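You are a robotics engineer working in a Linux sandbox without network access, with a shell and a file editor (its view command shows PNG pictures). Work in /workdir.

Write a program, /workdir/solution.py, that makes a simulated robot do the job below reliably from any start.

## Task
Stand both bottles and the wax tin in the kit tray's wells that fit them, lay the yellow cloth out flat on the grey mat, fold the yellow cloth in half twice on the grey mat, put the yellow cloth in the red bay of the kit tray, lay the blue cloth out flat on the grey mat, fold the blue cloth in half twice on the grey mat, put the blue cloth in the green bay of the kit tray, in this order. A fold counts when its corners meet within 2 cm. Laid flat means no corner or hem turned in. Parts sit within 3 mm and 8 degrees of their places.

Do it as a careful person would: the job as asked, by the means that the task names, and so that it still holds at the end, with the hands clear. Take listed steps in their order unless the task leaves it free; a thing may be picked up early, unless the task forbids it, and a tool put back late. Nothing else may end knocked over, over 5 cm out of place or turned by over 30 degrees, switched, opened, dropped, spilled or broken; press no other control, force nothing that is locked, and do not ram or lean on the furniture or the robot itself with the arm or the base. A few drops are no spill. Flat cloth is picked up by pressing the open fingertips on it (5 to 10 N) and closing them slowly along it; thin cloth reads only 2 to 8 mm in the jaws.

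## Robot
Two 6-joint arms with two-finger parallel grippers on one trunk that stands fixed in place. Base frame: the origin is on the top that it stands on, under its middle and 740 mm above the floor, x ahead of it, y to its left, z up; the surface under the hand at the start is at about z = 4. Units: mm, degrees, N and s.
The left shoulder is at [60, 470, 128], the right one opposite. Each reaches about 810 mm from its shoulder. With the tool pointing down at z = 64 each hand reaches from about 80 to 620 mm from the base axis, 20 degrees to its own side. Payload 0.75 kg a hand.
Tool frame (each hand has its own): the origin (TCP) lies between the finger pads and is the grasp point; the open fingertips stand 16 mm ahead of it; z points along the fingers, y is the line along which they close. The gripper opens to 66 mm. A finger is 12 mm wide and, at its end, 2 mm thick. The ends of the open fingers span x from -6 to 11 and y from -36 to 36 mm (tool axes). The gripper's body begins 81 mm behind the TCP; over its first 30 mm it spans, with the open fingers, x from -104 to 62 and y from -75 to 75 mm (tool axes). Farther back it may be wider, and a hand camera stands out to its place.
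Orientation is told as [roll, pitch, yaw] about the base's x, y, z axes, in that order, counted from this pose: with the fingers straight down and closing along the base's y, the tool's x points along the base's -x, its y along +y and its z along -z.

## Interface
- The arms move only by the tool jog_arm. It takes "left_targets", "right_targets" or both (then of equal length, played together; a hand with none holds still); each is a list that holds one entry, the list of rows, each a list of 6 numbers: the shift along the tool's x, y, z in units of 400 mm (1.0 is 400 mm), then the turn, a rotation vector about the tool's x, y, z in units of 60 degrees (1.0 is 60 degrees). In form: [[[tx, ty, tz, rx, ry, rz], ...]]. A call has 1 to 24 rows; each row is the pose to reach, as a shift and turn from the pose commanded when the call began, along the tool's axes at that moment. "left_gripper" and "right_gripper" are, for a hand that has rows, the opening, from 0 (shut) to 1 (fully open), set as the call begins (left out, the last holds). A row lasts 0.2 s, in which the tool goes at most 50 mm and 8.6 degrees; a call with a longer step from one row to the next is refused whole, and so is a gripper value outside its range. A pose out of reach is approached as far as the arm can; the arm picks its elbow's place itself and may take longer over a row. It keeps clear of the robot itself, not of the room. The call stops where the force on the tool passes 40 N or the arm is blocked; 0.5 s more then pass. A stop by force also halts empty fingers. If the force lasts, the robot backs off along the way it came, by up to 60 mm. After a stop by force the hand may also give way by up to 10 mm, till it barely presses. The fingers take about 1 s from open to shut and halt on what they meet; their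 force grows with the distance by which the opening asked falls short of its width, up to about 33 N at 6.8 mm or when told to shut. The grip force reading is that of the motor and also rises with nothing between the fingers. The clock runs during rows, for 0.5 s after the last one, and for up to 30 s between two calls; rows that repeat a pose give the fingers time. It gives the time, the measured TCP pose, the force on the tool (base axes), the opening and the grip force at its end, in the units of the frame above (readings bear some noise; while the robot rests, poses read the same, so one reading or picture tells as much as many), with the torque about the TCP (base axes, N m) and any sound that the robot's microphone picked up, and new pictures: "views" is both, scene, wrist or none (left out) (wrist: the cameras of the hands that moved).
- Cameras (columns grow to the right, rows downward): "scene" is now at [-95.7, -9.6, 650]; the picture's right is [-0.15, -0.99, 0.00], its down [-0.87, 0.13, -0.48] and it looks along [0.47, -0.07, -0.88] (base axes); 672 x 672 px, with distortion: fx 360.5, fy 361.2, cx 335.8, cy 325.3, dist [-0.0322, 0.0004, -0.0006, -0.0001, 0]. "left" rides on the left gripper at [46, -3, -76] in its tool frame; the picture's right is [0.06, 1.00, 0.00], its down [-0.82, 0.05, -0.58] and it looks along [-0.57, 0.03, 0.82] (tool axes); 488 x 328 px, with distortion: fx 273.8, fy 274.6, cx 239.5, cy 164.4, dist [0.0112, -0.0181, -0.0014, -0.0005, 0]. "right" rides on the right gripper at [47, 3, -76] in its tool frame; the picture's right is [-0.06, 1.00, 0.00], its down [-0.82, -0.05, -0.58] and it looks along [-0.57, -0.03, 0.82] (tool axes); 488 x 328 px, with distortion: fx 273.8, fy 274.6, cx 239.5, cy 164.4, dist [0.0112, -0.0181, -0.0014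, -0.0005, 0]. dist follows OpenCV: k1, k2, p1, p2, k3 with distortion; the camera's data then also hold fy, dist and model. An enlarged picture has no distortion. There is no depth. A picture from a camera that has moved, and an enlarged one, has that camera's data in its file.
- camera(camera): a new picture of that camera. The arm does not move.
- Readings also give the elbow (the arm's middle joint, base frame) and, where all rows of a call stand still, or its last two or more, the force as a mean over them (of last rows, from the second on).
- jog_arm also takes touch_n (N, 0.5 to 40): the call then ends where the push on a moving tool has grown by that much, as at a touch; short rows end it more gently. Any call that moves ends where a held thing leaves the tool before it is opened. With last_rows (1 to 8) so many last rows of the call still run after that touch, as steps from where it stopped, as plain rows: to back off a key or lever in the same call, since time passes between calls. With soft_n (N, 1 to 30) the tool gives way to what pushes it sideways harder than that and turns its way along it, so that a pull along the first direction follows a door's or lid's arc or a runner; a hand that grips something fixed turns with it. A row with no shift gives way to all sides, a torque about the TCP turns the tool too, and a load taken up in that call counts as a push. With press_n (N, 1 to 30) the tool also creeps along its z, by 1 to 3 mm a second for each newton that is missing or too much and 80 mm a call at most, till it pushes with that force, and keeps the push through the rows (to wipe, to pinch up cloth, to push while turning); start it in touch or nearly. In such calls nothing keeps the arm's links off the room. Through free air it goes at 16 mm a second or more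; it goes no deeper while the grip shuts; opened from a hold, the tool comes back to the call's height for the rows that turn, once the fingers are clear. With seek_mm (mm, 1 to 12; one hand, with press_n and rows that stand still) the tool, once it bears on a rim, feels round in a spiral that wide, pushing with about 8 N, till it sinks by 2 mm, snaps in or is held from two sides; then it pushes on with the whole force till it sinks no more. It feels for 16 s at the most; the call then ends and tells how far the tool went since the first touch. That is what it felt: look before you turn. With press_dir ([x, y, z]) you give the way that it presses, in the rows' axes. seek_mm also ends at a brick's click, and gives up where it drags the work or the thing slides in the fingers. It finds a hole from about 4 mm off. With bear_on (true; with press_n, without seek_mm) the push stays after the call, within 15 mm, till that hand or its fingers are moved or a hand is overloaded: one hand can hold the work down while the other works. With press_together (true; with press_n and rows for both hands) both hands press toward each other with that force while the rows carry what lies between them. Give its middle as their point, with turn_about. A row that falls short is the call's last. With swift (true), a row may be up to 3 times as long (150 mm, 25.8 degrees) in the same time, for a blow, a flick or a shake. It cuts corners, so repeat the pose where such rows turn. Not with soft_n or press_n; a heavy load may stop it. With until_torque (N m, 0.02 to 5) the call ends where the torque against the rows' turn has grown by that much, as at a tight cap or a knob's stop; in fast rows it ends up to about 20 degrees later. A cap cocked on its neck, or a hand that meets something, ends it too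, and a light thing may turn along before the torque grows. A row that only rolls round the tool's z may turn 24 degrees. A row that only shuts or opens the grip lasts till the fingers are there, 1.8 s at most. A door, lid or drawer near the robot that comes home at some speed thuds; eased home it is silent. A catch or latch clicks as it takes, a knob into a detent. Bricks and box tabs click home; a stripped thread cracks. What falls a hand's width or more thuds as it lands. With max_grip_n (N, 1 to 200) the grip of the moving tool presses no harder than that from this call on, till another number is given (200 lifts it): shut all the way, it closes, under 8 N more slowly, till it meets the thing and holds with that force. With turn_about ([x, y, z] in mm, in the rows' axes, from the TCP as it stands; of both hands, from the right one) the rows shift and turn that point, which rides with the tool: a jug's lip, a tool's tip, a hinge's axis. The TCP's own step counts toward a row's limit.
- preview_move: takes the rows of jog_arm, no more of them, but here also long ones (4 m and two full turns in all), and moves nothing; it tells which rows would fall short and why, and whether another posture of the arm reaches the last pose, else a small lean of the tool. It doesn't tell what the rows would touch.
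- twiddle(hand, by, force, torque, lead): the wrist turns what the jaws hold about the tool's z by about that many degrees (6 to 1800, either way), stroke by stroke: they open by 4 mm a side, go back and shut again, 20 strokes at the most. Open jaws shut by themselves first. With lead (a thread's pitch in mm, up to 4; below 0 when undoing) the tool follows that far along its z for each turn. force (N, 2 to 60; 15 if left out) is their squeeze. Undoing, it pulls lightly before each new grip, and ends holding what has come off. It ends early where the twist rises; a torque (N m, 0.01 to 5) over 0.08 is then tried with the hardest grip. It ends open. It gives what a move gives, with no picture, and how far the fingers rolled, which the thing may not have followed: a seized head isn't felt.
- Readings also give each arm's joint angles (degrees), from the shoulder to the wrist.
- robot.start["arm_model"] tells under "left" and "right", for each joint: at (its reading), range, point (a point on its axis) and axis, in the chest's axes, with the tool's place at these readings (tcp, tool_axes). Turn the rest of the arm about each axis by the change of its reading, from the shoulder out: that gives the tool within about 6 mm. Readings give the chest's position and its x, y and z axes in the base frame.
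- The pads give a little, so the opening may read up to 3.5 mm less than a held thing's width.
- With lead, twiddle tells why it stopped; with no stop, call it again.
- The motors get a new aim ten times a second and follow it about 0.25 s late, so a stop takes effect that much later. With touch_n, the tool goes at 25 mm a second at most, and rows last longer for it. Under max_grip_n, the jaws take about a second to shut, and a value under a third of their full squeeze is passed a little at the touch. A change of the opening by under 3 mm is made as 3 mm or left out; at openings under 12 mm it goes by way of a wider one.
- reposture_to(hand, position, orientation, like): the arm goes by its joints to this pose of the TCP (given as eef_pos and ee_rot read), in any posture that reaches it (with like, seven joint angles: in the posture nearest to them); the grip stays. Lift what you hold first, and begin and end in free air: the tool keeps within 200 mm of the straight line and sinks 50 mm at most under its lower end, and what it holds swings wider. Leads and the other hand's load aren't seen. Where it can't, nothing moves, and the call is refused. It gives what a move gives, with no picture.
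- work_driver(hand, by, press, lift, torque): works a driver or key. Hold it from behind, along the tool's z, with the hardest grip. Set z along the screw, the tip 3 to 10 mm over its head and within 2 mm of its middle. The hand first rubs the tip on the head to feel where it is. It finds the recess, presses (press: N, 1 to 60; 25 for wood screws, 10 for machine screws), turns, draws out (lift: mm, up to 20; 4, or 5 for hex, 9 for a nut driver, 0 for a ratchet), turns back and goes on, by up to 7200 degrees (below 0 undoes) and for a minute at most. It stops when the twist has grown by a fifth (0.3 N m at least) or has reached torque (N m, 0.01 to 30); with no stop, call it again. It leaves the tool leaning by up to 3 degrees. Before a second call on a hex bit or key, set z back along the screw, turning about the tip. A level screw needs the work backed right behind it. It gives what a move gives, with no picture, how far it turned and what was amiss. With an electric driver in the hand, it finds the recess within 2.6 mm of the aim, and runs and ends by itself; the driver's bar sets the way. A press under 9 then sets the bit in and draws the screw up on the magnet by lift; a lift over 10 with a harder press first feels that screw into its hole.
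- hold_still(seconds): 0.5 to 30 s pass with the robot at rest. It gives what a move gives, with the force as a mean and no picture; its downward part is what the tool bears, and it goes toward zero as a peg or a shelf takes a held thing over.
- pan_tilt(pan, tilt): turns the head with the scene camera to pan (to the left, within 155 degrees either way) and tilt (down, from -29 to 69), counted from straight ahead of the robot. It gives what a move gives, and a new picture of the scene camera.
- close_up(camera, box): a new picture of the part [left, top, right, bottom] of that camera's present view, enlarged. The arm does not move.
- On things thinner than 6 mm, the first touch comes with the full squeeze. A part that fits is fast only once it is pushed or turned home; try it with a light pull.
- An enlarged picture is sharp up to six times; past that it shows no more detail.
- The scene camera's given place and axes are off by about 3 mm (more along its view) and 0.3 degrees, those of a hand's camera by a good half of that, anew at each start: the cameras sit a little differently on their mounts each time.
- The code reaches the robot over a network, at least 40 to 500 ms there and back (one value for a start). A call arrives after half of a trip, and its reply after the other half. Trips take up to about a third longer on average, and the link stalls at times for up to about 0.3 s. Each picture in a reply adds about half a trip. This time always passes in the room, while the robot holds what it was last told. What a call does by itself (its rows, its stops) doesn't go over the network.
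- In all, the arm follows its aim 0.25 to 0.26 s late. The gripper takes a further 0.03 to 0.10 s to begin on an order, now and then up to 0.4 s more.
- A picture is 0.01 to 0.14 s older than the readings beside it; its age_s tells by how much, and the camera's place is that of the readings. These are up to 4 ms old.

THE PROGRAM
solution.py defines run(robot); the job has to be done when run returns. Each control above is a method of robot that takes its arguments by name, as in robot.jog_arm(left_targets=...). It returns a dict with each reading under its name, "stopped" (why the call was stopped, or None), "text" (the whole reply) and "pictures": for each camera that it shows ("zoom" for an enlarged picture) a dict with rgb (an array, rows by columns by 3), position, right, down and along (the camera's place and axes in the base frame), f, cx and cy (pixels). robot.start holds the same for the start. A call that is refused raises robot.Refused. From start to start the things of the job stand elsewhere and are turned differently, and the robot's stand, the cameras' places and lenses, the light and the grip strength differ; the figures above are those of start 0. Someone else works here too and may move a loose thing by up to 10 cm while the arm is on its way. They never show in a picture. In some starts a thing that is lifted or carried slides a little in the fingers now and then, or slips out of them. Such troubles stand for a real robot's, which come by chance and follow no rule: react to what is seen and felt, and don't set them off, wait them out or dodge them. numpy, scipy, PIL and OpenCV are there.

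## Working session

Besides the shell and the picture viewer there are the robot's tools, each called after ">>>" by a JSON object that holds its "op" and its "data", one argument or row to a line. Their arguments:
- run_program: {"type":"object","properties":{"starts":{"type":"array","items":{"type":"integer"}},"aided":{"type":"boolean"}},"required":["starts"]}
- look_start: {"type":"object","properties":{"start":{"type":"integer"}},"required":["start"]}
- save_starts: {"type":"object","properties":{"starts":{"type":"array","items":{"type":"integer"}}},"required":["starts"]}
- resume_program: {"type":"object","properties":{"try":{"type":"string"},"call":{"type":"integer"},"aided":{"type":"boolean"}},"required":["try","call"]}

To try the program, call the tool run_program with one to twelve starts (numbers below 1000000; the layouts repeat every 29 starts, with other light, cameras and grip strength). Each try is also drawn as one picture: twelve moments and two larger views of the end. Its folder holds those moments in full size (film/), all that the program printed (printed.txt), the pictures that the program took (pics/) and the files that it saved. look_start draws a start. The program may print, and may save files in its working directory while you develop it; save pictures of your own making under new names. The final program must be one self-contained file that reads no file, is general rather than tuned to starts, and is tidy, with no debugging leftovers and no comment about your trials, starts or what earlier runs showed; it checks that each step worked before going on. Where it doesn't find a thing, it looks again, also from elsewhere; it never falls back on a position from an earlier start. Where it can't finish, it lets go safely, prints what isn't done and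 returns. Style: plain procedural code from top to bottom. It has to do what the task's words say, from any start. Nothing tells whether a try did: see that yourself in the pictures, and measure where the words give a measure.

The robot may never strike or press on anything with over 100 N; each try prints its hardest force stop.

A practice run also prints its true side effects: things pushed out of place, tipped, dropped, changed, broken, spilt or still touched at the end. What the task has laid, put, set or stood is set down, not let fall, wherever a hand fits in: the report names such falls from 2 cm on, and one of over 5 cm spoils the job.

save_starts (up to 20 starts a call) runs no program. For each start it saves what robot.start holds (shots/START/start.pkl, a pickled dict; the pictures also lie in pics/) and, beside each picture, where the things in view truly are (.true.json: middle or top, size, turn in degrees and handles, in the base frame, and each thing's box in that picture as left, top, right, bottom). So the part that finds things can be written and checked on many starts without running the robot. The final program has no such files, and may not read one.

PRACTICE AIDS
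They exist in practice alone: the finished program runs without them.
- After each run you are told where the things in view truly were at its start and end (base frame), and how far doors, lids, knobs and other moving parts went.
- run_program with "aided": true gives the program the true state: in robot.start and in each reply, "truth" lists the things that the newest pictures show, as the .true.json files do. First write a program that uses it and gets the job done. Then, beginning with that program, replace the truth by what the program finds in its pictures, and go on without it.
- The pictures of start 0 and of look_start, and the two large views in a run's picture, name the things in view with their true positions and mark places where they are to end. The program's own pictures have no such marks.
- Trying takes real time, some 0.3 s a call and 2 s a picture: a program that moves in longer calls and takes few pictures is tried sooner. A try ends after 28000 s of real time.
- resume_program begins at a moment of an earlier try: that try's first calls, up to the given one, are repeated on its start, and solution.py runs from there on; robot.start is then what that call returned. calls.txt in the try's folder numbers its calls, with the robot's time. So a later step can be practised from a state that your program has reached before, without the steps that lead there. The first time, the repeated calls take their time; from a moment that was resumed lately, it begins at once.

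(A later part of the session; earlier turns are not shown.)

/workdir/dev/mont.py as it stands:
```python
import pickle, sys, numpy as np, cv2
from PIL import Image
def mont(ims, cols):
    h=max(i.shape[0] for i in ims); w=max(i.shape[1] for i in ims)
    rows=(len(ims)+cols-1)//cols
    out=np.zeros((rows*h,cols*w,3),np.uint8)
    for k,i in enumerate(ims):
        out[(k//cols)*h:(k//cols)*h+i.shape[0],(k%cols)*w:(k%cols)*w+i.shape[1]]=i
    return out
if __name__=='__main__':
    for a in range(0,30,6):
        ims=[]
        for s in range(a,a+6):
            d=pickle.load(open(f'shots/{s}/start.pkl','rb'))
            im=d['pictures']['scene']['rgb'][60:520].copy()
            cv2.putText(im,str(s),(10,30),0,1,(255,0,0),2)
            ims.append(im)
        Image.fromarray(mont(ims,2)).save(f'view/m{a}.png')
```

```bash
cd /workdir && grep -n "Not done\|OFF\|Stopped" runs/035_start90/log.txt; awk '/CASE/{exit} {print}' runs/035_start90/log.txt | cut -c1-190 | tail -70; cat src/p3_items.py
```

```text
89:   OFF {'white polish bottle': 0.0, 'lemon oil bottle': 0.7, 'wax tin': 36.3} t=146
99:   OFF {'white polish bottle': 0.0, 'lemon oil bottle': 0.7, 'wax tin': 35.8} t=156
109:   OFF {'white polish bottle': 0.0, 'lemon oil bottle': 0.7, 'wax tin': 36.8} t=167
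119:   OFF {'white polish bottle': 0.0, 'lemon oil bottle': 0.7, 'wax tin': 42.4} t=177
129:   OFF {'white polish bottle': 0.0, 'lemon oil bottle': 0.7, 'wax tin': 41.7} t=188
139:   OFF {'white polish bottle': 0.0, 'lemon oil bottle': 0.7, 'wax tin': 36.0} t=198
686:Stopped: time
691:Not done: standing the wax tin in its well
692:Not done: folding and stowing the blue cloth
#70 stand_items>stand_item>insert_item>move  t=122.0 w=2 |r n2 [ 408.6 -467.6   70.7    0.4    0.2    0.1] F[1.4, -0.4, 4.1] g27.5/20.8
#71 stand_items>stand_item>insert_item>move  t=123.0 w=2 |r n2 [ 408.7 -467.8   62.2    0.4   -0.3    0.1] F[0.9, 0.7, 4.2] g27.5/21.2
#72 stand_item>insert_item>press>stay  t=125.0 w=3 |r n7 [ 408.8 -468.    51.6    0.4   -0.2    0.1] F[1.1, 1.3, 4.1] g27.5/21.0
#73 stand_items>stand_item>clear_of_items>stay  t=126.2 w=2 |r n2 [ 408.6 -469.7   50.6    0.3   -0.5   -0.3] F[-1.4, 0.4, 2.1] g46.6/0.1
#74 stand_items>stand_item>clear_of_items>move  t=127.8 w=2 |r n5 [ 406.9 -469.6  159.7    0.5   -1.8   -0.3] F[1.3, 0.2, -5.6] g46.6/0.0
#75 run>stand_items>stand_item>locate_tray>scene_zoom close_up t=None w=1 zoom:5
#76 stand_items>stand_item>take_item>travel  t=130.0 w=1 |r n6 [ 582.3 -590.4  154.7  -13.    -0.7    0.4] F[-16.0, 4.3, -5.1] g65.5/0.1
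#77 stand_items>stand_item>take_item>move  t=131.6 w=2 right:15 |r n5 [ 564.  -586.3   68.1  -13.    -1.3    0.4] F[16.7, -4.3, -0.5] g65.5/0.0
#78 stand_items>stand_item>take_item>move  t=133.1 w=1 right:16 |r n3 [ 589.8 -593.    71.5  -13.     1.6   -0.5] F[-13.9, 3.7, -1.1] g65.5/0.3
#79 stand_items>stand_item>take_item>move  t=134.5 w=2 right:17 |r n3 [ 590.4 -595.6   44.2  -13.    -0.1   -0.1] F[-15.5, 3.3, -1.8] g65.5/0.1
#80 stand_item>take_item>centre>move  t=135.5 w=1 |r n1 [ 591.8 -595.9   40.   -13.1    0.2   -0.2] F[1.8, -0.1, 4.0] g65.5/0.0
#81 stand_item>take_item>centre>move  t=136.3 w=1 |r n1 [ 589.3 -595.4   33.7  -13.1    0.    -0.1] F[4.0, -2.2, 3.0] g65.5/0.1
#82 stand_items>stand_item>take_item>stay  t=138.0 w=2 |r n1 [ 589.5 -594.2   32.6  -13.     0.1    0.2] F[8.9, -1.0, 6.0] g48.5/20.9
#83 stand_items>stand_item>carry_item>move  t=139.9 w=2 |r n3 [ 586.4 -593.9   71.5  -13.1   -1.6    0.7] F[4.7, -1.8, 0.8] g0.0/15.9 STOP stopped in row 3 (right hand): the held thing left 
#84 stand_items>stand_item>clear_of_items>stay  t=141.7 w=2 |r n2 [ 586.6 -594.    71.3  -13.1   -1.6    0.7] F[5.4, -0.8, 1.4] g65.5/0.1
#85 stand_items>stand_item>clear_of_items>move  t=143.2 w=1 |r n4 [ 586.1 -594.4  173.3  -13.    -1.3    0.6] F[-17.5, 4.0, -5.8] g65.5/0.0
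#86 _off_wells>off_wells>park>travel  t=146.3 w=2 |r n12 [ 238.2 -439.9  271.     9.5    0.5   -0.5] F[3.2, 0.7, 4.5] g43.5/0.0
#87 <lambda>>_off_wells>off_wells>locate_tray>scene_zoom close_up t=None w=1 zoom:6
#88 stand_items><lambda>>_off_wells>off_wells>scene_zoom close_up t=None w=1 zoom:7
   OFF {'white polish bottle': 0.0, 'lemon oil bottle': 0.7, 'wax tin': 36.3} t=146
#89 run>stand_items>find_items>item_views>scene_zoom close_up t=None w=1 zoom:8
#90 run>stand_items>stand_item>locate_tray>scene_zoom close_up t=None w=3 zoom:9
#91 stand_items>stand_item>take_item>travel  t=150.4 w=3 |r n8 [ 483.5 -446.1  162.9  -11.5    0.2   -0.3] F[-8.5, 0.0, -1.4] g65.5/0.1
#92 stand_items>stand_item>take_item>move  t=152.1 w=2 right:18 |r n5 [ 471.3 -443.5  104.6  -12.2    0.4   -0.1] F[0.5, -1.5, 3.7] g65.5/0.0
#93 stand_item>take_item>clear_of_items>stay  t=153.3 w=1 |r n2 [ 471.1 -443.5  104.2  -12.2    0.4   -0.1] F[1.1, 0.4, 4.5] g65.5/0.0
#94 stand_item>take_item>clear_of_items>move  t=154.5 w=1 |r n3 [ 469.5 -443.5  157.   -12.2   -1.2   -0.2] F[1.4, 0.6, -4.7] g65.5/0.1
#95 _off_wells>off_wells>park>travel  t=156.7 w=1 |r n8 [ 241.5 -437.4  268.     9.     0.4    0.1] F[3.3, -0.1, 2.7] g43.5/0.0
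#96 <lambda>>_off_wells>off_wells>locate_tray>scene_zoom close_up t=None w=1 zoom:10
#97 stand_items><lambda>>_off_wells>off_wells>scene_zoom close_up t=None w=1 zoom:11
   OFF {'white polish bottle': 0.0, 'lemon oil bottle': 0.7, 'wax tin': 35.8} t=156
#98 run>stand_items>find_items>item_views>scene_zoom close_up t=None w=1 zoom:12
#99 run>stand_items>stand_item>locate_tray>scene_zoom close_up t=None w=1 zoom:13
#100 stand_items>stand_item>take_item>travel  t=160.9 w=2 |r n8 [ 484.2 -444.6  159.2  -11.8   -0.7   -0.1] F[-9.8, -0.8, -1.9] g65.5/0.1
#101 stand_items>stand_item>take_item>move  t=162.5 w=1 right:19 |r n5 [ 471.9 -443.6   99.6  -12.     0.3    0. ] F[4.3, -0.3, 3.2] g65.5/0.1
#102 stand_item>take_item>clear_of_items>stay  t=163.7 w=1 |r n2 [ 471.7 -443.6   99.3  -12.     0.3    0. ] F[2.7, -0.5, 1.8] g65.5/0.0
#103 stand_item>take_item>clear_of_items>move  t=164.9 w=1 |r n3 [ 470.2 -442.9  160.5  -11.9   -1.    -0. ] F[1.4, -0.4, -5.6] g65.5/0.0
#104 _off_wells>off_wells>park>travel  t=167.2 w=2 |r n8 [ 241.1 -437.8  269.2    9.2    0.9    0. ] F[4.3, -0.4, 3.0] g43.5/0.0
#105 <lambda>>_off_wells>off_wells>locate_tray>scene_zoom close_up t=None w=2 zoom:14
#106 stand_items><lambda>>_off_wells>off_wells>scene_zoom close_up t=None w=1 zoom:15
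   OFF {'white polish bottle': 0.0, 'lemon oil bottle': 0.7, 'wax tin': 36.8} t=167
#107 run>stand_items>find_items>item_views>scene_zoom close_up t=None w=1 zoom:16
#108 run>stand_items>stand_item>locate_tray>scene_zoom close_up t=None w=2 zoom:17
#109 stand_items>stand_item>take_item>travel  t=171.5 w=2 |r n8 [ 482.1 -444.1  157.4  -11.5   -0.2    0.2] F[-9.7, -0.4, -1.6] g65.5/0.0
#110 stand_items>stand_item>take_item>move  t=172.9 w=2 right:20 |r n4 [ 472.5 -443.5  106.   -12.3    0.6    0.2] F[1.0, 0.0, 4.1] g65.5/0.0
#111 stand_item>take_item>clear_of_items>stay  t=174.1 w=1 |r n2 [ 472.4 -443.4  105.6  -12.3    0.5    0.1] F[0.5, -0.2, 4.1] g65.5/0.1
#112 stand_item>take_item>clear_of_items>move  t=175.3 w=1 |r n3 [ 471.5 -443.   157.8  -12.1   -1.1    0. ] F[1.7, -0.2, -4.9] g65.5/0.1
#113 _off_wells>off_wells>park>travel  t=177.7 w=2 |r n8 [ 241.5 -437.4  268.3    9.1    0.4   -0.1] F[4.1, -0.1, 1.9] g43.5/0.0
#114 <lambda>>_off_wells>off_wells>locate_tray>scene_zoom close_up t=None w=1 zoom:18
#115 stand_items><lambda>>_off_wells>off_wells>scene_zoom close_up t=None w=1 zoom:19
   OFF {'white polish bottle': 0.0, 'lemon oil bottle': 0.7, 'wax tin': 42.4} t=177
#116 run>stand_items>find_items>item_views>scene_zoom close_up t=None w=1 zoom:20
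#117 run>stand_items>stand_item>locate_tray>scene_zoom close_up t=None w=1 zoom:21
#118 stand_items>stand_item>take_item>travel  t=182.1 w=2 |r n8 [ 487.7 -444.   155.8  -11.5   -0.8   -0.2] F[-8.4, 0.0, -0.5] g65.5/0.1
#119 stand_items>stand_item>take_item>move  t=183.6 w=1 right:21 |r n4 [ 467.8 -443.1   94.6  -12.3   -0.4   -0.1] F[11.9, 1.0, -1.5] g65.5/0.0
#120 stand_item>take_item>clear_of_items>stay  t=184.8 w=1 |r n2 [ 467.7 -443.    94.7  -12.3   -0.4   -0.1] F[11.8, 0.3, -1.6] g65.5/0.1
#121 stand_item>take_item>clear_of_items>move  t=186.2 w=1 |r n4 [ 464.8 -442.6  165.9  -12.3   -0.7   -0.2] F[0.6, 0.7, -4.2] g65.5/0.1
#122 _off_wells>off_wells>park>travel  t=188.4 w=1 |r n8 [ 241.3 -438.2  274.     8.9    1.4    0.1] F[4.6, 0.4, 3.2] g43.5/0.0
#123 <lambda>>_off_wells>off_wells>locate_tray>scene_zoom close_up t=None w=2 zoom:22
#124 stand_items><lambda>>_off_wells>off_wells>scene_zoom close_up t=None w=1 zoom:23
   OFF {'white polish bottle': 0.0, 'lemon oil bottle': 0.7, 'wax tin': 41.7} t=188
#125 run>stand_items>find_items>item_views>scene_zoom close_up t=None w=1 zoom:24
#126 run>stand_items>stand_item>locate_tray>scene_zoom close_up t=None w=2 zoom:25
#127 stand_items>stand_item>take_item>travel  t=192.6 w=2 |r n8 [ 486.3 -445.8  165.4  -11.6    0.4    0. ] F[-7.9, -1.0, -2.1] g65.5/0.0
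#128 stand_items>stand_item>take_item>move  t=194.3 w=2 right:22 |r n5 [ 468.7 -442.8   99.2  -12.     0.3    0.1] F[7.4, 0.4, 0.6] g65.5/0.1
#129 stand_item>take_item>clear_of_items>stay  t=195.5 w=1 |r n2 [ 468.7 -442.7   99.1  -12.     0.3    0.1] F[7.3, -0.1, 1.5] g65.5/0.1
#130 stand_item>take_item>clear_of_items>move  t=196.7 w=2 |r n3 [ 465.9 -442.   163.5  -12.3   -0.6    0.1] F[1.7, 0.0, -4.4] g65.5/0.1
#131 _off_wells>off_wells>park>travel  t=198.9 w=2 |r n8 [ 241.4 -437.4  273.7    8.8    0.9   -0.1] F[4.3, -0.3, 3.6] g43.5/0.0
#132 <lambda>>_off_wells>off_wells>locate_tray>scene_zoom close_up t=None w=2 zoom:26
#133 stand_items><lambda>>_off_wells>off_wells>scene_zoom close_up t=None w=2 zoom:27
   OFF {'white polish bottle': 0.0, 'lemon oil bottle': 0.7, 'wax tin': 36.0} t=198


# ---------------------------------------------------------------- seeing the bottles and the tin

# Colours are shares of their strongest channel. A ring is an edge round an item: its height, its radius, the way
# across it (outwards, upwards) and the colours before and after. The band is a height and colour of the side wall.
PLAIN, BLACK, TEAL = np.array([[1, 1, 1], [0.75, 0.75, 0.75], [0.4, 0.9, 1]])
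LEMON, ORANGE, BRASS = np.array([[1, 0.95, 0.4], [1, 0.7, 0.2], [1, 0.85, 0.55]])
ITEMS = {
    "white polish bottle": {
        "radius": 19.0, "height": 110.0, "grip": 60.0, "well": (110, -89), "band": (48, TEAL),
        "rings": [(25.5, 19, (0, 1), PLAIN, TEAL), (70.5, 19, (0, 1), TEAL, PLAIN), (91, 10.2, (-1, 1), PLAIN, BLACK)]},
    "lemon oil bottle": {
        "radius": 14.5, "height": 85.0, "grip": 48.0, "well": (0, -89), "band": (36, LEMON),
        "rings": [(18, 14.5, (0, 1), ORANGE, LEMON), (54.5, 14.5, (0, 1), LEMON, ORANGE), (70.5, 10.5, (-1, 1), ORANGE, PLAIN)]},
    "wax tin": {
        "radius": 25.0, "height": 34.0, "grip": 36.0, "well": (-110, -89), "band": None,
        "rings": [(34, 22, (1, 0), PLAIN, BRASS)]},
}
UP = np.array([0.0, 0.0, 1.0])
SURE = 0.3


def likeness(camera, item, feet, axes, coarse):
    """How well the picture matches the item at each of feet along each of axes, give or take coarse mm; 1 at best."""
    if "tint" not in camera:
        image = balanced(camera)[0]
        camera["tint"] = image / (image.max(2, keepdims=True) + 12)
    half = np.array(camera["tint"].shape[1::-1]) / 2
    feet, axes = (np.array(rows)[:, None] for rows in np.broadcast_arrays(np.atleast_2d(feet), np.atleast_2d(axes)))
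    side = np.cross(axes, camera["position"] - feet)
    aside = np.linalg.norm(side, axis=2, keepdims=True) + 1e-6
    side, front = side / aside, np.cross(side, axes) / aside

    def spokes(angles):
        return np.cos(angles) * front + np.sin(angles) * side

    def contrast(points, across, before, after):
        pixels = project(camera, points)
        reach = 1.2 + 0.5 * coarse * camera["f"] / np.linalg.norm(points - camera["position"], axis=2, keepdims=True)
        step = project(camera, points + across) - pixels
        step *= reach / (np.linalg.norm(step, axis=2, keepdims=True) + 1e-9)
        change = (sample(camera["tint"], pixels + step) - sample(camera["tint"], pixels - step)) @ (after - before)
        shown = (np.abs(pixels - half) < half - reach - 1).all(2)
        return np.tanh(2 * shown * change / np.sum((after - before) ** 2)).mean(1)

    scores = []
    for z, radius, (out, up), before, after in item["rings"]:
        arc = 0.85 * np.arccos(np.minimum(radius / aside, 1)) if up else np.full(aside.shape, 3.0)
        ring = spokes(arc * np.linspace(-1, 1, 17)[:, None])
        scores.append(contrast(feet + z * axes + radius * ring, out * ring + up * axes, before, after) * (arc[:, 0, 0] > 0.4))
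    if item["band"]:
        z, colour = item["band"]
        flanks = spokes(np.arccos(np.minimum(item["radius"] / aside, 1)) * np.repeat([-1, 1], 4)[:, None])
        heights = z + np.tile([-13, -5, 5, 13], 2)[:, None]
        scores.append(contrast(feet + heights * axes + item["radius"] * flanks, flanks, colour, PLAIN))
    return np.mean(scores, 0)


def best_of(score, guess, spans, steps):
    """The numbers within spans of the guess that score best, found on ever finer grids; and their score."""
    spans, steps = np.array(spans, float), np.array(steps, float)
    for _ in range(4):
        ranges = [np.arange(-span, span + step / 2, step) for span, step in zip(spans, steps)]
        options = guess + np.stack(np.meshgrid(*ranges), -1).reshape(-1, len(ranges))
        scores = np.concatenate([score(options[first:first + 8000], steps[0]) for first in range(0, len(options), 8000)])
        guess, spans, steps = options[scores.argmax()], 1.5 * steps, steps / 2
    return guess, scores.max()


def in_tray(places):
    """Places in the tray's own frame."""
    return (np.asarray(places)[..., :2] - state["tray"][:2]) @ turn_z(state["tray"][2])[:2, :2]


def off_tray(places):
    """How far places lie outside the tray; below 0 inside it."""
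    return (np.abs(in_tray(places)) - np.array(TRAY_SIZE) / 2).max(-1)


def footing(item, places):
    """Where the item's foot is if it stands at places: on the table, on the tray's top, or down in its well or a bay."""
    local = in_tray(places)
    sunk = (np.linalg.norm(local - item["well"], axis=-1) < 6) | (local[..., 1] > BAYS[RED][1] - BAY_SIZE[1] / 2)
    return np.insert(places, 2, np.where(off_tray(places) > 0, 0, np.where(sunk, TRAY_FLOOR, TRAY_TOP)), -1)


def standing_at(camera, item, near, within, z=None):
    """Where the item's foot is, if it stands within a rectangle round near, and how sure that is."""
    def feet(places):
        return footing(item, places) if z is None else np.insert(places, 2, z, -1)

    place, sure = best_of(lambda places, coarse: likeness(camera, item, feet(places), UP, coarse),
                          np.array(near[:2], float), np.ones(2) * within, (2.5, 2.5))
    return feet(place), sure


def in_hand(item):
    """The held item's foot in the right tool's axes, and its tilt about the jaws' line."""
    camera, p = wrist_camera("right"), where("right")
    tool = axes_of(p)

    def lie(numbers):
        tilt = np.radians(numbers[:, 3])
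        axes = np.c_[np.sin(tilt), 0 * tilt, -np.cos(tilt)]
        return numbers[:, :3] - item["grip"] * axes, axes

    def score(numbers, coarse):
        feet, axes = lie(numbers)
        return likeness(camera, item, p[:3] + feet @ tool.T, axes @ tool.T, coarse) - np.abs(numbers) @ [0.002, 0.004, 0.001, 0.004]

    slide = min(0.3 * item["height"], 30)
    numbers, _ = best_of(score, np.array([0.0, 0.0, slide - 6, 0.0]), (7.5, 1.5, slide, 18), (1.5, 1.5, 2, 3))
    return lie(numbers[None])[0][0], numbers[3]


def item_views():
    """Pictures of the table beside the tray: one from the head, then from the right hand at one place after another."""
    park("right")
    yield scene_zoom(np.array([[40, -720, 0], [40, -420, 0], [700, -720, 110], [700, -330, 110]]))
    for swing in (0, 35, -35):
        for target in ([120, -640, 30], [270, -590, 30], [440, -580, 30], [620, -470, 30]):
            views = [gazing("right", target, outward("right", target) + swing, slant, far)
                     for slant in (35, 25, 15, 5) for far in (380, 320)]
            for p in [p for p in views if p[2] > 170 and reachable("right", p, 15)][:1]:
                travel({"right": p}, {"right": FULL_GAP})
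                stay(["right"], 1, views="wrist")
                yield wrist_camera("right")


def find_items(names):
    """The feet of those of the named items that can be found."""
    found = dict.fromkeys(names, (None, SURE))
    for camera in item_views() if names else ():
        for name in names:
            if found[name][1] < 1.3 * SURE:
                found[name] = max(found[name], standing_at(camera, ITEMS[name], (380, -510), (350, 210)), key=lambda seen: seen[1])
        if all(sure >= 1.3 * SURE for _, sure in found.values()):
            break
    return {name: foot for name, (foot, _) in found.items() if foot is not None}


# ---------------------------------------------------------------- standing them in their wells

def well_of(item):
    return placed(item["well"], state["tray"])


def grasp_yaw(item, foot, others):
    """The yaw that leaves the open fingers room beside the other items and the tray."""
    def crowding(yaw):
        fingers = foot[:2] + np.outer([-50, -36, 36, 50], toward(yaw + 90))
        tight = [ITEMS[name]["radius"] + 20 - np.linalg.norm(fingers - place[:2], axis=1).min() for name, place in others.items()]
        low = foot[2] + item["grip"] - TIP < TRAY_TOP + 6 and foot[2] == 0
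        return max(tight + [0]) + low * max(14 - off_tray(fingers[1:3]).min(), 0) + abs(yaw - outward("right", foot)) / 30

    return min(outward("right", foot) + np.arange(-90, 91, 15), key=crowding)


def grips(item):
    """Whether the jaws are closed on the item's body."""
    return abs(gap("right") - 2 * item["radius"] + 1.5) < 4


def centre(p, point=(0, 0, 0), within=1.2):
    """Move to pose p and correct the hand until a point of the tool is over the place that it has at p."""
    for _ in range(5):
        resync("right")
        move({"right": p}, pace=12)
        here = where("right")
        if distance(here[:3] + axes_of(here) @ point, p[:3] + axes_of(p) @ point) < within:
            break


def clear_of_items(item):
    """Open the jaws a little wider than the item and draw the hand up."""
    stay(["right"], 2, {"right": min(2 * item["radius"] + 18, FULL_GAP)})
    resync("right")
    move({"right": at_height(state["aim"]["right"], max(state["aim"]["right"][2], 170))}, pace=25)


def take_item(item, foot, others):
    """Come down on the item, looking at each stage whether it is still there, and grip it."""
    for _ in range(4):
        yaw, top = grasp_yaw(item, foot, others), item["height"] + TIP
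        travel({"right": pose(foot, max(foot[2] + top + 50, 160), yaw)}, {"right": FULL_GAP})
        for back, height, within in ((25, top + 28, 12), (0, top + 10, 6), (0, item["grip"] + 8, 5)):
            resync("right")
            stopped = move({"right": pose(foot[:2] - back * toward(yaw), foot[2] + height, yaw)}, pace=20, rest=1, views="wrist")
            last, (foot, sure) = foot, standing_at(wrist_camera("right"), item, foot, 110)
            if stopped or sure < SURE / 2 or distance(last, foot) > within:
                break
        else:
            centre(pose(foot, foot[2] + item["grip"], yaw), within=2)
            stay(["right"], 1, {"right": 0})
            if grips(item):
                return True
        clear_of_items(item)
        if sure < SURE:
            break
    return False


def crowded(points, others, room, ends=()):
    """By how much each point lacks room from the other items and the arm's base; no more is asked than the ends have."""
    obstacles = [(foot[:2], ITEMS[name]["radius"] + room) for name, foot in others.items()]
    lacks = [min([need] + [distance(end, place) for end in ends]) - np.linalg.norm(points - place, axis=-1)
             for place, need in obstacles + [(state["arm"]["right"]["shoulder"][:2], 150)]]
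    return np.max(lacks + [np.linalg.norm(points - state["arm"]["right"]["shoulder"][:2], axis=-1) - 600], 0).clip(0)


BESIDE_TRAY = grid((120, -660), (700, -260), 0, 15).reshape(-1, 3)[:, :2]


def carry_item(item, others):
    """Bring the held item over its well, low down if there is a way round the others. False if it slips."""
    start, well = where("right"), well_of(item)
    share = np.linspace(0, 1, 25)[:, None, None]
    ways = np.vstack([start[:2] + share * (BESIDE_TRAY - start[:2]), BESIDE_TRAY + share * (well - BESIDE_TRAY)])
    tight = crowded(ways, others, 52, (start, well)).max(0)
    best = np.argmin(np.linalg.norm(BESIDE_TRAY - start[:2], axis=1) + np.linalg.norm(BESIDE_TRAY - well, axis=1) + 40 * tight)
    z = item["grip"] + (50 if tight[best] < 6 else 135)
    for route in (at_height(start, z), at_height(start, z), [pose(BESIDE_TRAY[best], z, start[3]), pose(well, z, outward("right", well))]):
        resync("right")
        if move({"right": route}, pace=22) or not grips(item):
            return False
    return True


def upright_over(item, foot):
    """The pose at which the held item stands upright at foot, and its foot in the tool's axes; as it now lies in the jaws."""
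    stay(["right"], 1, views="wrist")
    held, tilt = in_hand(item)
    yaw = outward("right", foot)
    p = pose(foot, foot[2], yaw, -tilt * toward(yaw))
    return shifted(p, -axes_of(p) @ (held * [1, 0, 1])), held * [1, 0, 1]


def insert_item(item):
    """Lower the held item into its well; where it comes to rest on the rim, lift it and aim anew."""
    for _ in range(2):
        rim, foot = upright_over(item, np.r_[well_of(item), TRAY_TOP])
        for height, within in ((18, 6), (10, 2), (4, 1.2)):
            centre(shifted(rim, [0, 0, height]), foot, within)
        stay(["right"], 1)
        for height in (-1, -8):
            resync("right")
            move({"right": shifted(rim, [0, 0, height])}, pace=4)
        if where("right")[2] < rim[2] - 4 or not grips(item):
            press(["right"], 7, force=4)
            return True
        resync("right")
        move({"right": shifted(rim, [0, 0, 34])}, pace=15)
        locate_tray()
    return False


def put_aside(item, others):
    """Stand the held item on the nearest free part of the table."""
    here = where("right")
    cost = np.linalg.norm(BESIDE_TRAY - here[:2], axis=1) + 20 * crowded(BESIDE_TRAY, others, 60)
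    spot = BESIDE_TRAY[np.argmin(cost + 20 * (item["radius"] + 18 - off_tray(BESIDE_TRAY)).clip(0))]
    resync("right")
    move({"right": shifted(here, [0, 0, 25])}, pace=12)
    down, _ = upright_over(item, np.r_[spot, 0])
    move({"right": [np.r_[here[:2], down[2] + 42, down[3:]], shifted(down, [0, 0, 42])]}, pace=15)
    descend({"right": down}, (20, 5))
    press(["right"], 5, force=3)


def stand_item(item, foot, others):
    """Take an item to its well. False if it has been left somewhere else."""
    locate_tray()
    if not take_item(item, foot, others):
        return False
    inserted = carry_item(item, others) and insert_item(item)
    if not inserted and gap("right") > 10:
        put_aside(item, others)
    clear_of_items(item)
    return inserted


def reseat(item):
    """Centre an item that is caught on its well's rim, by closing the jaws on it one way and then the other."""
    well = well_of(item)
    for yaw in (outward("right", well) + 85, outward("right", well)):
        p = pose(well, TRAY_FLOOR + item["grip"] + 5, yaw)
        travel({"right": at_height(p, 170)}, {"right": FULL_GAP})
        descend({"right": p}, (item["height"] - item["grip"] + 45, 25))
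        centre(p)
        stay(["right"], 1, {"right": 0})
        press(["right"], 4, force=4)
        clear_of_items(item)


def off_wells():
    """For each item, how far it is seen from standing on the floor of its well."""
    park(*HANDS)
    locate_tray()
    wells = np.array([well_of(item) for item in ITEMS.values()])
    camera = scene_zoom(np.vstack([np.insert(wells, 2, z, 1) for z in (0, 110)]), 20)
    seen = {name: standing_at(camera, item, well_of(item), 30, TRAY_FLOOR) for name, item in ITEMS.items()}
    return {name: distance(foot, well_of(ITEMS[name])) + 30 * max(1.5 * SURE - sure, 0) for name, (foot, sure) in seen.items()}


def stand_items():
    """Stand the bottles and the tin in their wells, the tallest first. Returns those that are not in."""
    off, reseated = dict.fromkeys(ITEMS, np.inf), []
    for _ in range(6):
        for name in [name for name in ITEMS if 2.8 < off[name] < 22 and reseated.count(name) < 2]:
            reseat(ITEMS[name])
            reseated.append(name)
            off[name] = 0
        feet = find_items([name for name in ITEMS if off[name] > 4])
        feet.update({name: np.r_[well_of(item), TRAY_FLOOR] for name, item in ITEMS.items() if off[name] <= 4})
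        for name in [name for name in ITEMS if name in feet and off[name] > 4]:
            if not stand_item(ITEMS[name], feet.pop(name), feet):
                break
            feet[name] = np.r_[well_of(ITEMS[name]), TRAY_FLOOR]
        off = off_wells()
        if max(off.values()) <= 2.8:
            break
    return [name for name in ITEMS if off[name] > 4]
```

```bash
cd /workdir && for s in 82 87 92; do grep -B4 -A1 "out of reach" runs/035_start$s/log.txt | cut -c1-220 | head -16; echo; done; cat dev/load.py
```

```text
   PINCH [('l', 7.1), ('r', 7.4)]
#205 _fold_flat>fold_flat>carry>move  t=358.5 w=4 |l n5 [357.8  59.9  63.5  88.9  -1.3   2.2] F[1.7, -1.6, -6.7] g1.6/29.5 |r n5 [ 351.6 -176.7   70.1  -91.3   -1.6   -1.7] F[0.6, 1.3, -6.5] g1.6/29.7
#206 _fold_flat>fold_flat>carry>move  t=362.0 w=9 |l n14 [409.8  49.9 189.   90.1   4.5  -5.8] F[-11.4, 13.1, -4.5] g1.6/29.9 |r n14 [ 410.4 -185.4  183.4  -90.5    1.     0.9] F[-10.3, -7.6, -5.1] g1.6/29.8
#207 _fold_flat>fold_flat>carry>move  t=366.6 w=14 |l n20 [236.5  42.4  37.2  79.2  14.8   0.8] F[4.7, -12.5, -3.2] g1.6/29.9 |r n20 [ 236.  -186.7   43.7  -78.9   23.9    3.8] F[3.2, 9.7, -3.2] g1.6/29.4
   SETBACK out of reach
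#208 <lambda>>_let_go>let_go>stay  t=368.3 w=5 |l n3 [235.3  42.5  37.3  79.   14.5   0.8] F[2.8, -6.4, -4.5] g29.8/0.0 |r n3 [ 235.6 -186.7   43.5  -78.8   24.     3.9] F[1.8, 5.1, -3.6] g29.8/0.0
--
   PINCH [('l', 3.7), ('r', 5.9)]
#537 _fold_flat>fold_flat>carry>move  t=921.0 w=5 |l n5 [339.8  64.5  64.5  88.9  -1.7   2.1] F[0.7, -1.7, -6.6] g1.6/33.4 |r n5 [ 336.5 -170.3   70.2  -91.3   -1.9   -1.8] F[1.2, 0.9, -7.2] g1.6/33.2
#538 _fold_flat>fold_flat>carry>move  t=924.7 w=11 |l n15 [407.9  45.7 186.9  89.5   4.8  -5.6] F[-12.4, 15.3, -6.6] g1.6/33.1 |r n15 [ 410.8 -185.9  182.6  -90.8    0.7    0.9] F[-9.0, -7.5, -3.3] g1.6/32.9
#539 _fold_flat>fold_flat>carry>move  t=929.1 w=11 |l n19 [236.2  42.9  38.4  78.7  14.7   1. ] F[4.4, -12.9, -2.7] g1.6/32.7 |r n19 [ 239.6 -182.9   43.7  -79.7   24.     3.5] F[3.7, 8.6, -2.5] g1.6/32.6
   SETBACK out of reach
#540 <lambda>>_let_go>let_go>stay  t=930.8 w=4 |l n3 [235.2  43.1  38.2  78.4  14.4   1. ] F[3.8, -12.2, -2.7] g29.4/0.1 |r n3 [ 239.7 -183.    44.1  -79.5   24.2    3.7] F[3.1, 8.5, -2.8] g29.8/0.0

   PINCH [('l', 2.7), ('r', 2.1)]
#190 _fold_flat>fold_flat>carry>move  t=295.2 w=4 |l n5 [348.2 100.1  64.8  85.9  -1.9   1.9] F[-1.0, -0.6, -6.9] g2.1/4.6 |r n5 [ 340.6 -132.2   69.2  -93.1   -1.7   -2. ] F[-0.1, 1.1, -7.2] g2.1/12.8
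#191 _fold_flat>fold_flat>carry>move  t=298.8 w=10 |l n15 [410.3  77.7 186.9  89.1   0.9  -0.7] F[-14.0, 14.2, -7.5] g2.1/4.6 |r n15 [ 410.4 -155.   181.6  -91.8    0.8    1. ] F[-10.2, -8.7, -4.7] g2.1/11.8
#192 _fold_flat>fold_flat>carry>move  t=303.0 w=13 |l n19 [237.5  77.3  39.8  77.9  14.4   0.7] F[2.9, -10.4, -2.6] g2.1/4.7 |r n19 [ 238.8 -150.3   45.2  -80.7   24.1    4.4] F[3.0, 9.7, -1.7] g2.1/12.0
   SETBACK out of reach
#193 <lambda>>_let_go>let_go>stay  t=304.6 w=3 |l n3 [236.7  77.9  39.   77.7  14.4   0.7] F[4.7, -11.4, -2.5] g30.3/0.1 |r n3 [ 239.5 -151.2   45.1  -80.6   24.5    4.6] F[2.8, 10.0, -3.6] g30.0/0.1
--
   PINCH [('l', 3.3), ('r', 2.1)]
#322 _fold_flat>fold_flat>carry>move  t=507.9 w=4 |l n5 [370.4  92.3  65.1  88.   -1.8   1.8] F[-0.1, -2.7, -7.2] g1.5/33.3 |r n5 [ 362.9 -142.1   67.7  -91.6   -2.    -1.8] F[0.3, 1.9, -6.4] g2.1/11.2
#323 _fold_flat>fold_flat>carry>move  t=511.2 w=9 |l n13 [409.8  80.6 184.8  90.    0.6  -0.4] F[-12.2, 13.8, -6.8] g1.5/33.5 |r n13 [ 409.6 -150.9  184.5  -90.2    0.8    0.8] F[-10.0, -10.5, -5.4] g2.1/11.0
#324 _fold_flat>fold_flat>carry>move  t=515.4 w=14 |l n19 [236.6  75.   38.8  79.4  14.    0.8] F[3.7, -12.5, -2.6] g1.5/32.5 |r n19 [ 238.  -153.9   42.2  -79.3   24.6    4.6] F[2.9, 10.5, -2.5] g2.1/11.3
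   SETBACK out of reach
#325 <lambda>>_let_go>let_go>stay  t=517.0 w=4 |l n3 [236.   74.8  38.6  79.2  13.8   0.8] F[2.4, -7.7, -2.3] g29.7/0.1 |r n3 [ 237.4 -153.8   42.1  -78.9   24.5    4.9] F[1.2, 7.5, -3.6] g30.0/0.1
--
   PINCH [('l', 5.1), ('r', 6.3)]
#436 _fold_flat>fold_flat>carry>move  t=690.8 w=7 |l n5 [339.3  99.9  66.4  86.9  -1.7   2.3] F[0.9, 0.2, -6.0] g1.8/32.7 |r n5 [ 331.1 -133.7   69.9  -92.8   -1.5   -1.6] F[0.0, -0.4, -5.7] g1.5/33.2

   PINCH [('l', 7.7), ('r', 2.2)]
#217 _fold_flat>fold_flat>carry>move  t=397.5 w=5 |l n5 [309.5  91.3  68.1  89.1  -1.6   1.8] F[-0.2, -2.4, -6.4] g1.9/24.0 |r n5 [ 312.9 -144.1   71.   -90.1   -1.3   -1.7] F[-0.4, 1.9, -5.7] g2.2/11.0
#218 _fold_flat>fold_flat>carry>move  t=401.5 w=10 |l n16 [412.9  79.1 183.6  89.    0.7  -0.9] F[-12.7, 14.8, -7.2] g1.9/24.2 |r n16 [ 411.7 -155.5  181.8  -91.7    0.3    0.8] F[-10.7, -8.7, -5.4] g2.2/10.7
#219 _fold_flat>fold_flat>carry>move  t=406.0 w=15 |l n19 [233.3  74.3  40.2  77.8  17.8   0.8] F[3.3, -12.2, -1.9] g1.6/24.3 |r n19 [ 237.9 -154.2   42.9  -80.6   24.4    4.5] F[3.0, 10.4, -2.2] g2.2/10.8
   SETBACK out of reach
#220 <lambda>>_let_go>let_go>stay  t=408.6 w=8 |l n3 [233.   74.7  39.9  77.9  17.8   0.9] F[1.6, -6.7, -3.7] g29.8/0.1 |r n3 [ 237.6 -154.6   42.7  -80.5   24.3    4.5] F[-0.9, -1.2, -2.1] g30.1/0.1
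--
   PINCH [('l', 1.9), ('r', 7.7)]
#368 _fold_flat>fold_flat>carry>move  t=672.7 w=7 |l n5 [294.   98.6  68.8  89.2  -1.8   2.4] F[-0.1, -0.4, -5.6] g1.9/15.8 |r n5 [ 294.7 -137.8   69.8  -90.8   -1.2   -1.8] F[-1.0, 0.7, -6.3] g1.9/26.8
#369 _fold_flat>fold_flat>carry>move  t=676.9 w=15 |l n17 [411.3  75.5 185.1  89.7   0.6  -1.1] F[-13.7, 15.7, -7.1] g1.9/15.7 |r n17 [ 410.7 -151.2  181.6  -90.6    0.1    0.7] F[-11.0, -9.4, -5.7] g1.9/27.2
#370 _fold_flat>fold_flat>carry>move  t=681.6 w=20 |l n19 [231.6  75.   37.3  78.   17.9   0.7] F[2.2, -10.2, -3.6] g1.9/15.5 |r n19 [ 237.1 -152.3   44.   -79.8   24.5    5. ] F[2.2, 9.6, -2.3] g1.9/27.1
   SETBACK out of reach
#371 <lambda>>_let_go>let_go>stay  t=683.8 w=7 |l n3 [231.9  75.2  37.7  78.   18.    0.7] F[2.1, -8.8, -3.6] g29.8/0.1 |r n3 [ 236.8 -152.8   43.8  -79.9   24.4    4.9] F[0.1, -5.2, -0.7] g29.8/0.1
--
   PINCH [('l', 7.0), ('r', 4.5)]
#516 _fold_flat>fold_flat>carry>move  t=935.8 w=4 |l n5 [280.5  96.2  67.5  90.2  -1.8   2.5] F[0.8, 0.6, -6.6] g1.6/28.1 |r n5 [ 292.7 -133.8   69.1  -89.8   -1.1   -1.6] F[-0.4, -0.7, -6.6] g1.9/33.2

import pickle,glob,os,sys,numpy as np,cv2
np.set_printoptions(linewidth=200,suppress=True,precision=2)
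def src(*names):
    return ''.join(open(f).read() for f in sorted(glob.glob('/workdir/src/p*.py')) if not names or os.path.basename(f)[:2] in names)
from mont import mont
def show(ims,cols,name='a',scale=1):
    im=mont(ims,cols)
    if scale!=1: im=cv2.resize(im,None,fx=scale,fy=scale,interpolation=cv2.INTER_AREA)
    cv2.imwrite(f'/workdir/view/{name}.png',im[...,::-1])
def runs(n=None):
    al=sorted(glob.glob('/workdir/runs/*_*')); n=n or al[-1].split('/')[-1].split('_')[0]
    return sorted([r for r in al if r.split('/')[-1].split('_')[0]=='%03d'%int(n)],key=lambda r:int(''.join(c for c in r.split('_')[-1] if c.isdigit()) or 0))
def log(run):
    L=pickle.load(open(run+'/log.pkl','rb'))
    files={c:sorted(glob.glob(f'{run}/pics/*_{c}.png'),key=lambda f:int(os.path.basename(f).split('_')[0])) for c in('scene','left','right','zoom')}
    for d in L:
        for c,p in d['pictures'].items(): p['file']=files[c][p['n']] if p['n']<len(files[c]) else None
    return L
def pic(d,c=None):
    p=d['pictures'][c] if c else next(iter(d['pictures'].values()))
    return dict(p,rgb=cv2.imread(p['file'])[...,::-1].copy())
def label(im,t):
    im=np.ascontiguousarray(im).copy(); cv2.putText(im,str(t),(4,16),0,0.55,(0,0,0),3); cv2.putText(im,str(t),(4,16),0,0.55,(0,255,0),1); return im
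```

```bash
cd /workdir && for s in 83 84 85 86 88 89 90 93; do echo == $s; grep -h "OWN two\|OWN bay\|TAMP\|GAUGE\|OVER" runs/035_start$s/log.txt | cut -c1-150; done
```

```text
== 83
   OWN two [[352, -162, 15], [365, -161, 5], [368, -161, 6], [357, -172, 12]] t=446 [16, 18]
   OVER 6
   GAUGE 23
   OWN bay [[281, -238, 26], [274, -260, 6], [267, -254, 20], [272, -239, 15]] t=500 [23, 31]
   OWN two [[366, -167, 19], [358, -154, 4], [370, -167, 10], [367, -166, 17]] t=1000 [18, 21]
   OVER -1
   GAUGE 9
   GAUGE 18
   OWN bay [[451, -234, 29], [470, -244, 6], [448, -240, 6], [447, -242, 24]] t=1054 [23, 31]
   TAMP 11
   GAUGE 9
   OWN bay [[435, -229, 19], [460, -239, 6], [435, -232, 7], [434, -232, 16]] t=1070 [27, 30]
   TAMP 11
   GAUGE 5
   OWN bay [[424, -226, 15], [451, -237, 6], [425, -228, 8], [423, -229, 14]] t=1085 [29, 31]
== 84
   OWN two [[357, -162, 25], [367, -163, 5], [364, -165, 5], [362, -170, 12]] t=794 [10, 22]
   OVER 5
   GAUGE 17
   GAUGE 19
   OWN bay [[275, -239, 33], [270, -243, 6], [270, -239, 6], [270, -238, 7]] t=854 [6, 28]
   TAMP 11
   GAUGE 17
   OWN bay [[267, -236, 25], [262, -243, 6], [260, -238, 6], [260, -235, 6]] t=872 [9, 21]
   TAMP 11
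   GAUGE 15
   OWN bay [[265, -234, 22], [262, -243, 6], [260, -237, 6], [259, -235, 6]] t=889 [9, 19]
== 85
   OWN two [[353, -186, 22], [367, -195, 5], [366, -196, 9], [354, -189, 13]] t=428 [17, 24]
   OVER -1
   GAUGE 24
   OWN bay [[281, -297, 35], [270, -292, 6], [263, -290, 13], [275, -294, 29]] t=483 [19, 31]
   OWN two [[349, -196, 21], [366, -193, 5], [363, -200, 15], [357, -203, 15]] t=806 [17, 24]
   OVER 2
   GAUGE 17
   GAUGE 16
   OWN bay [[444, -293, 30], [451, -295, 6], [448, -288, 9], [445, -288, 13]] t=861 [9, 25]
   TAMP 11
   GAUGE 17
   OWN bay [[430, -282, 27], [439, -292, 6], [428, -278, 11], [427, -279, 15]] t=877 [18, 25]
   TAMP 11
   GAUGE 11
   OWN bay [[419, -279, 22], [437, -285, 6], [416, -275, 6], [415, -276, 6]] t=893 [24, 25]
== 86
   OWN two [[359, -156, 23], [364, -163, 5], [366, -162, 6], [364, -162, 11]] t=446 [9, 20]
   OVER -2
   GAUGE 15
   GAUGE 23
   OWN bay [[277, -251, 34], [271, -230, 6], [269, -236, 6], [271, -237, 9]] t=497 [22, 36]
   TAMP 11
   GAUGE 23
   OWN bay [[268, -241, 29], [267, -228, 6], [263, -232, 6], [264, -234, 7]] t=511 [13, 26]
   TAMP 11
   GAUGE 10
   OWN bay [[261, -232, 22], [265, -229, 6], [261, -233, 6], [262, -235, 7]] t=525 [7, 17]
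   OWN two [[362, -155, 8], [362, -163, 5], [360, -161, 6], [360, -163, 11]] t=757 [8, 9]
   OVER -1
   GAUGE 13
   GAUGE 15
   OWN bay [[450, -247, 12], [450, -236, 7], [450, -238, 10], [449, -239, 14]] t=807 [11, 12]
   TAMP 16
   GAUGE 10
   OWN bay [[434, -241, 9], [443, -234, 6], [434, -233, 9], [433, -235, 9]] t=822 [11, 12]
   TAMP 16
   GAUGE 9
   OWN bay [[426, -241, 6], [449, -229, 6], [427, -232, 6], [427, -234, 6]] t=837 [26, 26]
== 88
   OWN two [[357, -151, 12], [368, -162, 5], [365, -157, 17], [344, -165, 22]] t=523 [24, 30]
   OVER 7
   GAUGE 23
   GAUGE 33
   OWN bay [[271, -256, 27], [271, -246, 6], [269, -245, 20], [282, -233, 24]] t=576 [25, 26]
   TAMP 11
   GAUGE 21
   OWN bay [[262, -252, 13], [266, -246, 6], [263, -245, 12], [272, -232, 19]] t=591 [22, 23]
   TAMP 11
   GAUGE 24
   OWN bay [[260, -254, 13], [264, -248, 6], [262, -246, 12], [269, -233, 18]] t=605 [23, 23]
   OWN two [[355, -164, 19], [362, -160, 5], [364, -166, 11], [360, -159, 19]] t=830 [9, 16]
   OVER -0
   GAUGE 14
   GAUGE 31
   OWN bay [[454, -241, 35], [450, -236, 6], [448, -237, 7], [447, -246, 21]] t=884 [10, 30]
   TAMP 16
   GAUGE 16
   OWN bay [[444, -238, 24], [445, -236, 6], [444, -236, 6], [442, -247, 14]] t=899 [11, 18]
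   TAMP 16
   GAUGE 11
   OWN bay [[439, -240, 18], [442, -237, 6], [441, -237, 6], [438, -247, 11]] t=915 [11, 13]
== 89
   OWN two [[349, -163, 20], [367, -164, 5], [364, -168, 13], [362, -160, 11]] t=512 [18, 23]
   OVER 1
   GAUGE 28
   OWN bay [[280, -243, 33], [276, -248, 6], [271, -245, 22], [270, -253, 19]] t=570 [14, 28]
   OWN two [[354, -155, 22], [364, -162, 5], [363, -162, 15], [361, -157, 14]] t=916 [12, 21]
   OVER -1
   GAUGE 21
   GAUGE 20
   OWN bay [[449, -246, 22], [450, -235, 6], [448, -238, 7], [450, -242, 9]] t=973 [11, 19]
   TAMP 11
   GAUGE 18
   OWN bay [[442, -241, 19], [443, -230, 6], [441, -232, 8], [440, -237, 8]] t=990 [11, 17]
   TAMP 11
   GAUGE 12
   OWN bay [[433, -236, 15], [435, -227, 6], [433, -229, 8], [432, -234, 8]] t=1008 [9, 13]
== 90
   OWN two [[363, -205, 7], [372, -199, 5], [373, -198, 5], [364, -190, 8]] t=523 [15, 15]
   OVER 1
   GAUGE 13
   OWN bay [[258, -300, 6], [280, -301, 15], [283, -298, 6], [269, -319, 14]] t=576 [25, 26]
   OWN two [[358, -191, 18], [368, -194, 6], [369, -200, 13], [356, -186, 14]] t=832 [19, 19]
   OVER 0
   GAUGE 20
   OWN bay [[453, -293, 24], [443, -301, 6], [442, -297, 18], [449, -299, 23]] t=886 [13, 22]
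== 93
   OWN two [[354, -161, 14], [351, -149, 5], [360, -162, 17], [352, -161, 13]] t=423 [16, 20]
   OVER -2
   GAUGE 17
   OWN bay [[268, -238, 21], [277, -262, 8], [263, -245, 24], [269, -243, 20]] t=476 [26, 29]
   OWN two [[337, -158, 11], [364, -166, 5], [356, -158, 7], [353, -168, 14]] t=705 [28, 29]
   OVER 3
   GAUGE 27
   GAUGE 25
   OWN bay [[454, -242, 17], [442, -245, 6], [448, -251, 9], [444, -237, 14]] t=758 [15, 17]
   TAMP 16
   GAUGE 20
   OWN bay [[448, -236, 14], [437, -241, 6], [439, -243, 7], [441, -232, 10]] t=773 [12, 14]
   TAMP 16
   GAUGE 18
   OWN bay [[445, -238, 13], [435, -243, 6], [436, -243, 7], [438, -234, 10]] t=789 [11, 13]
```

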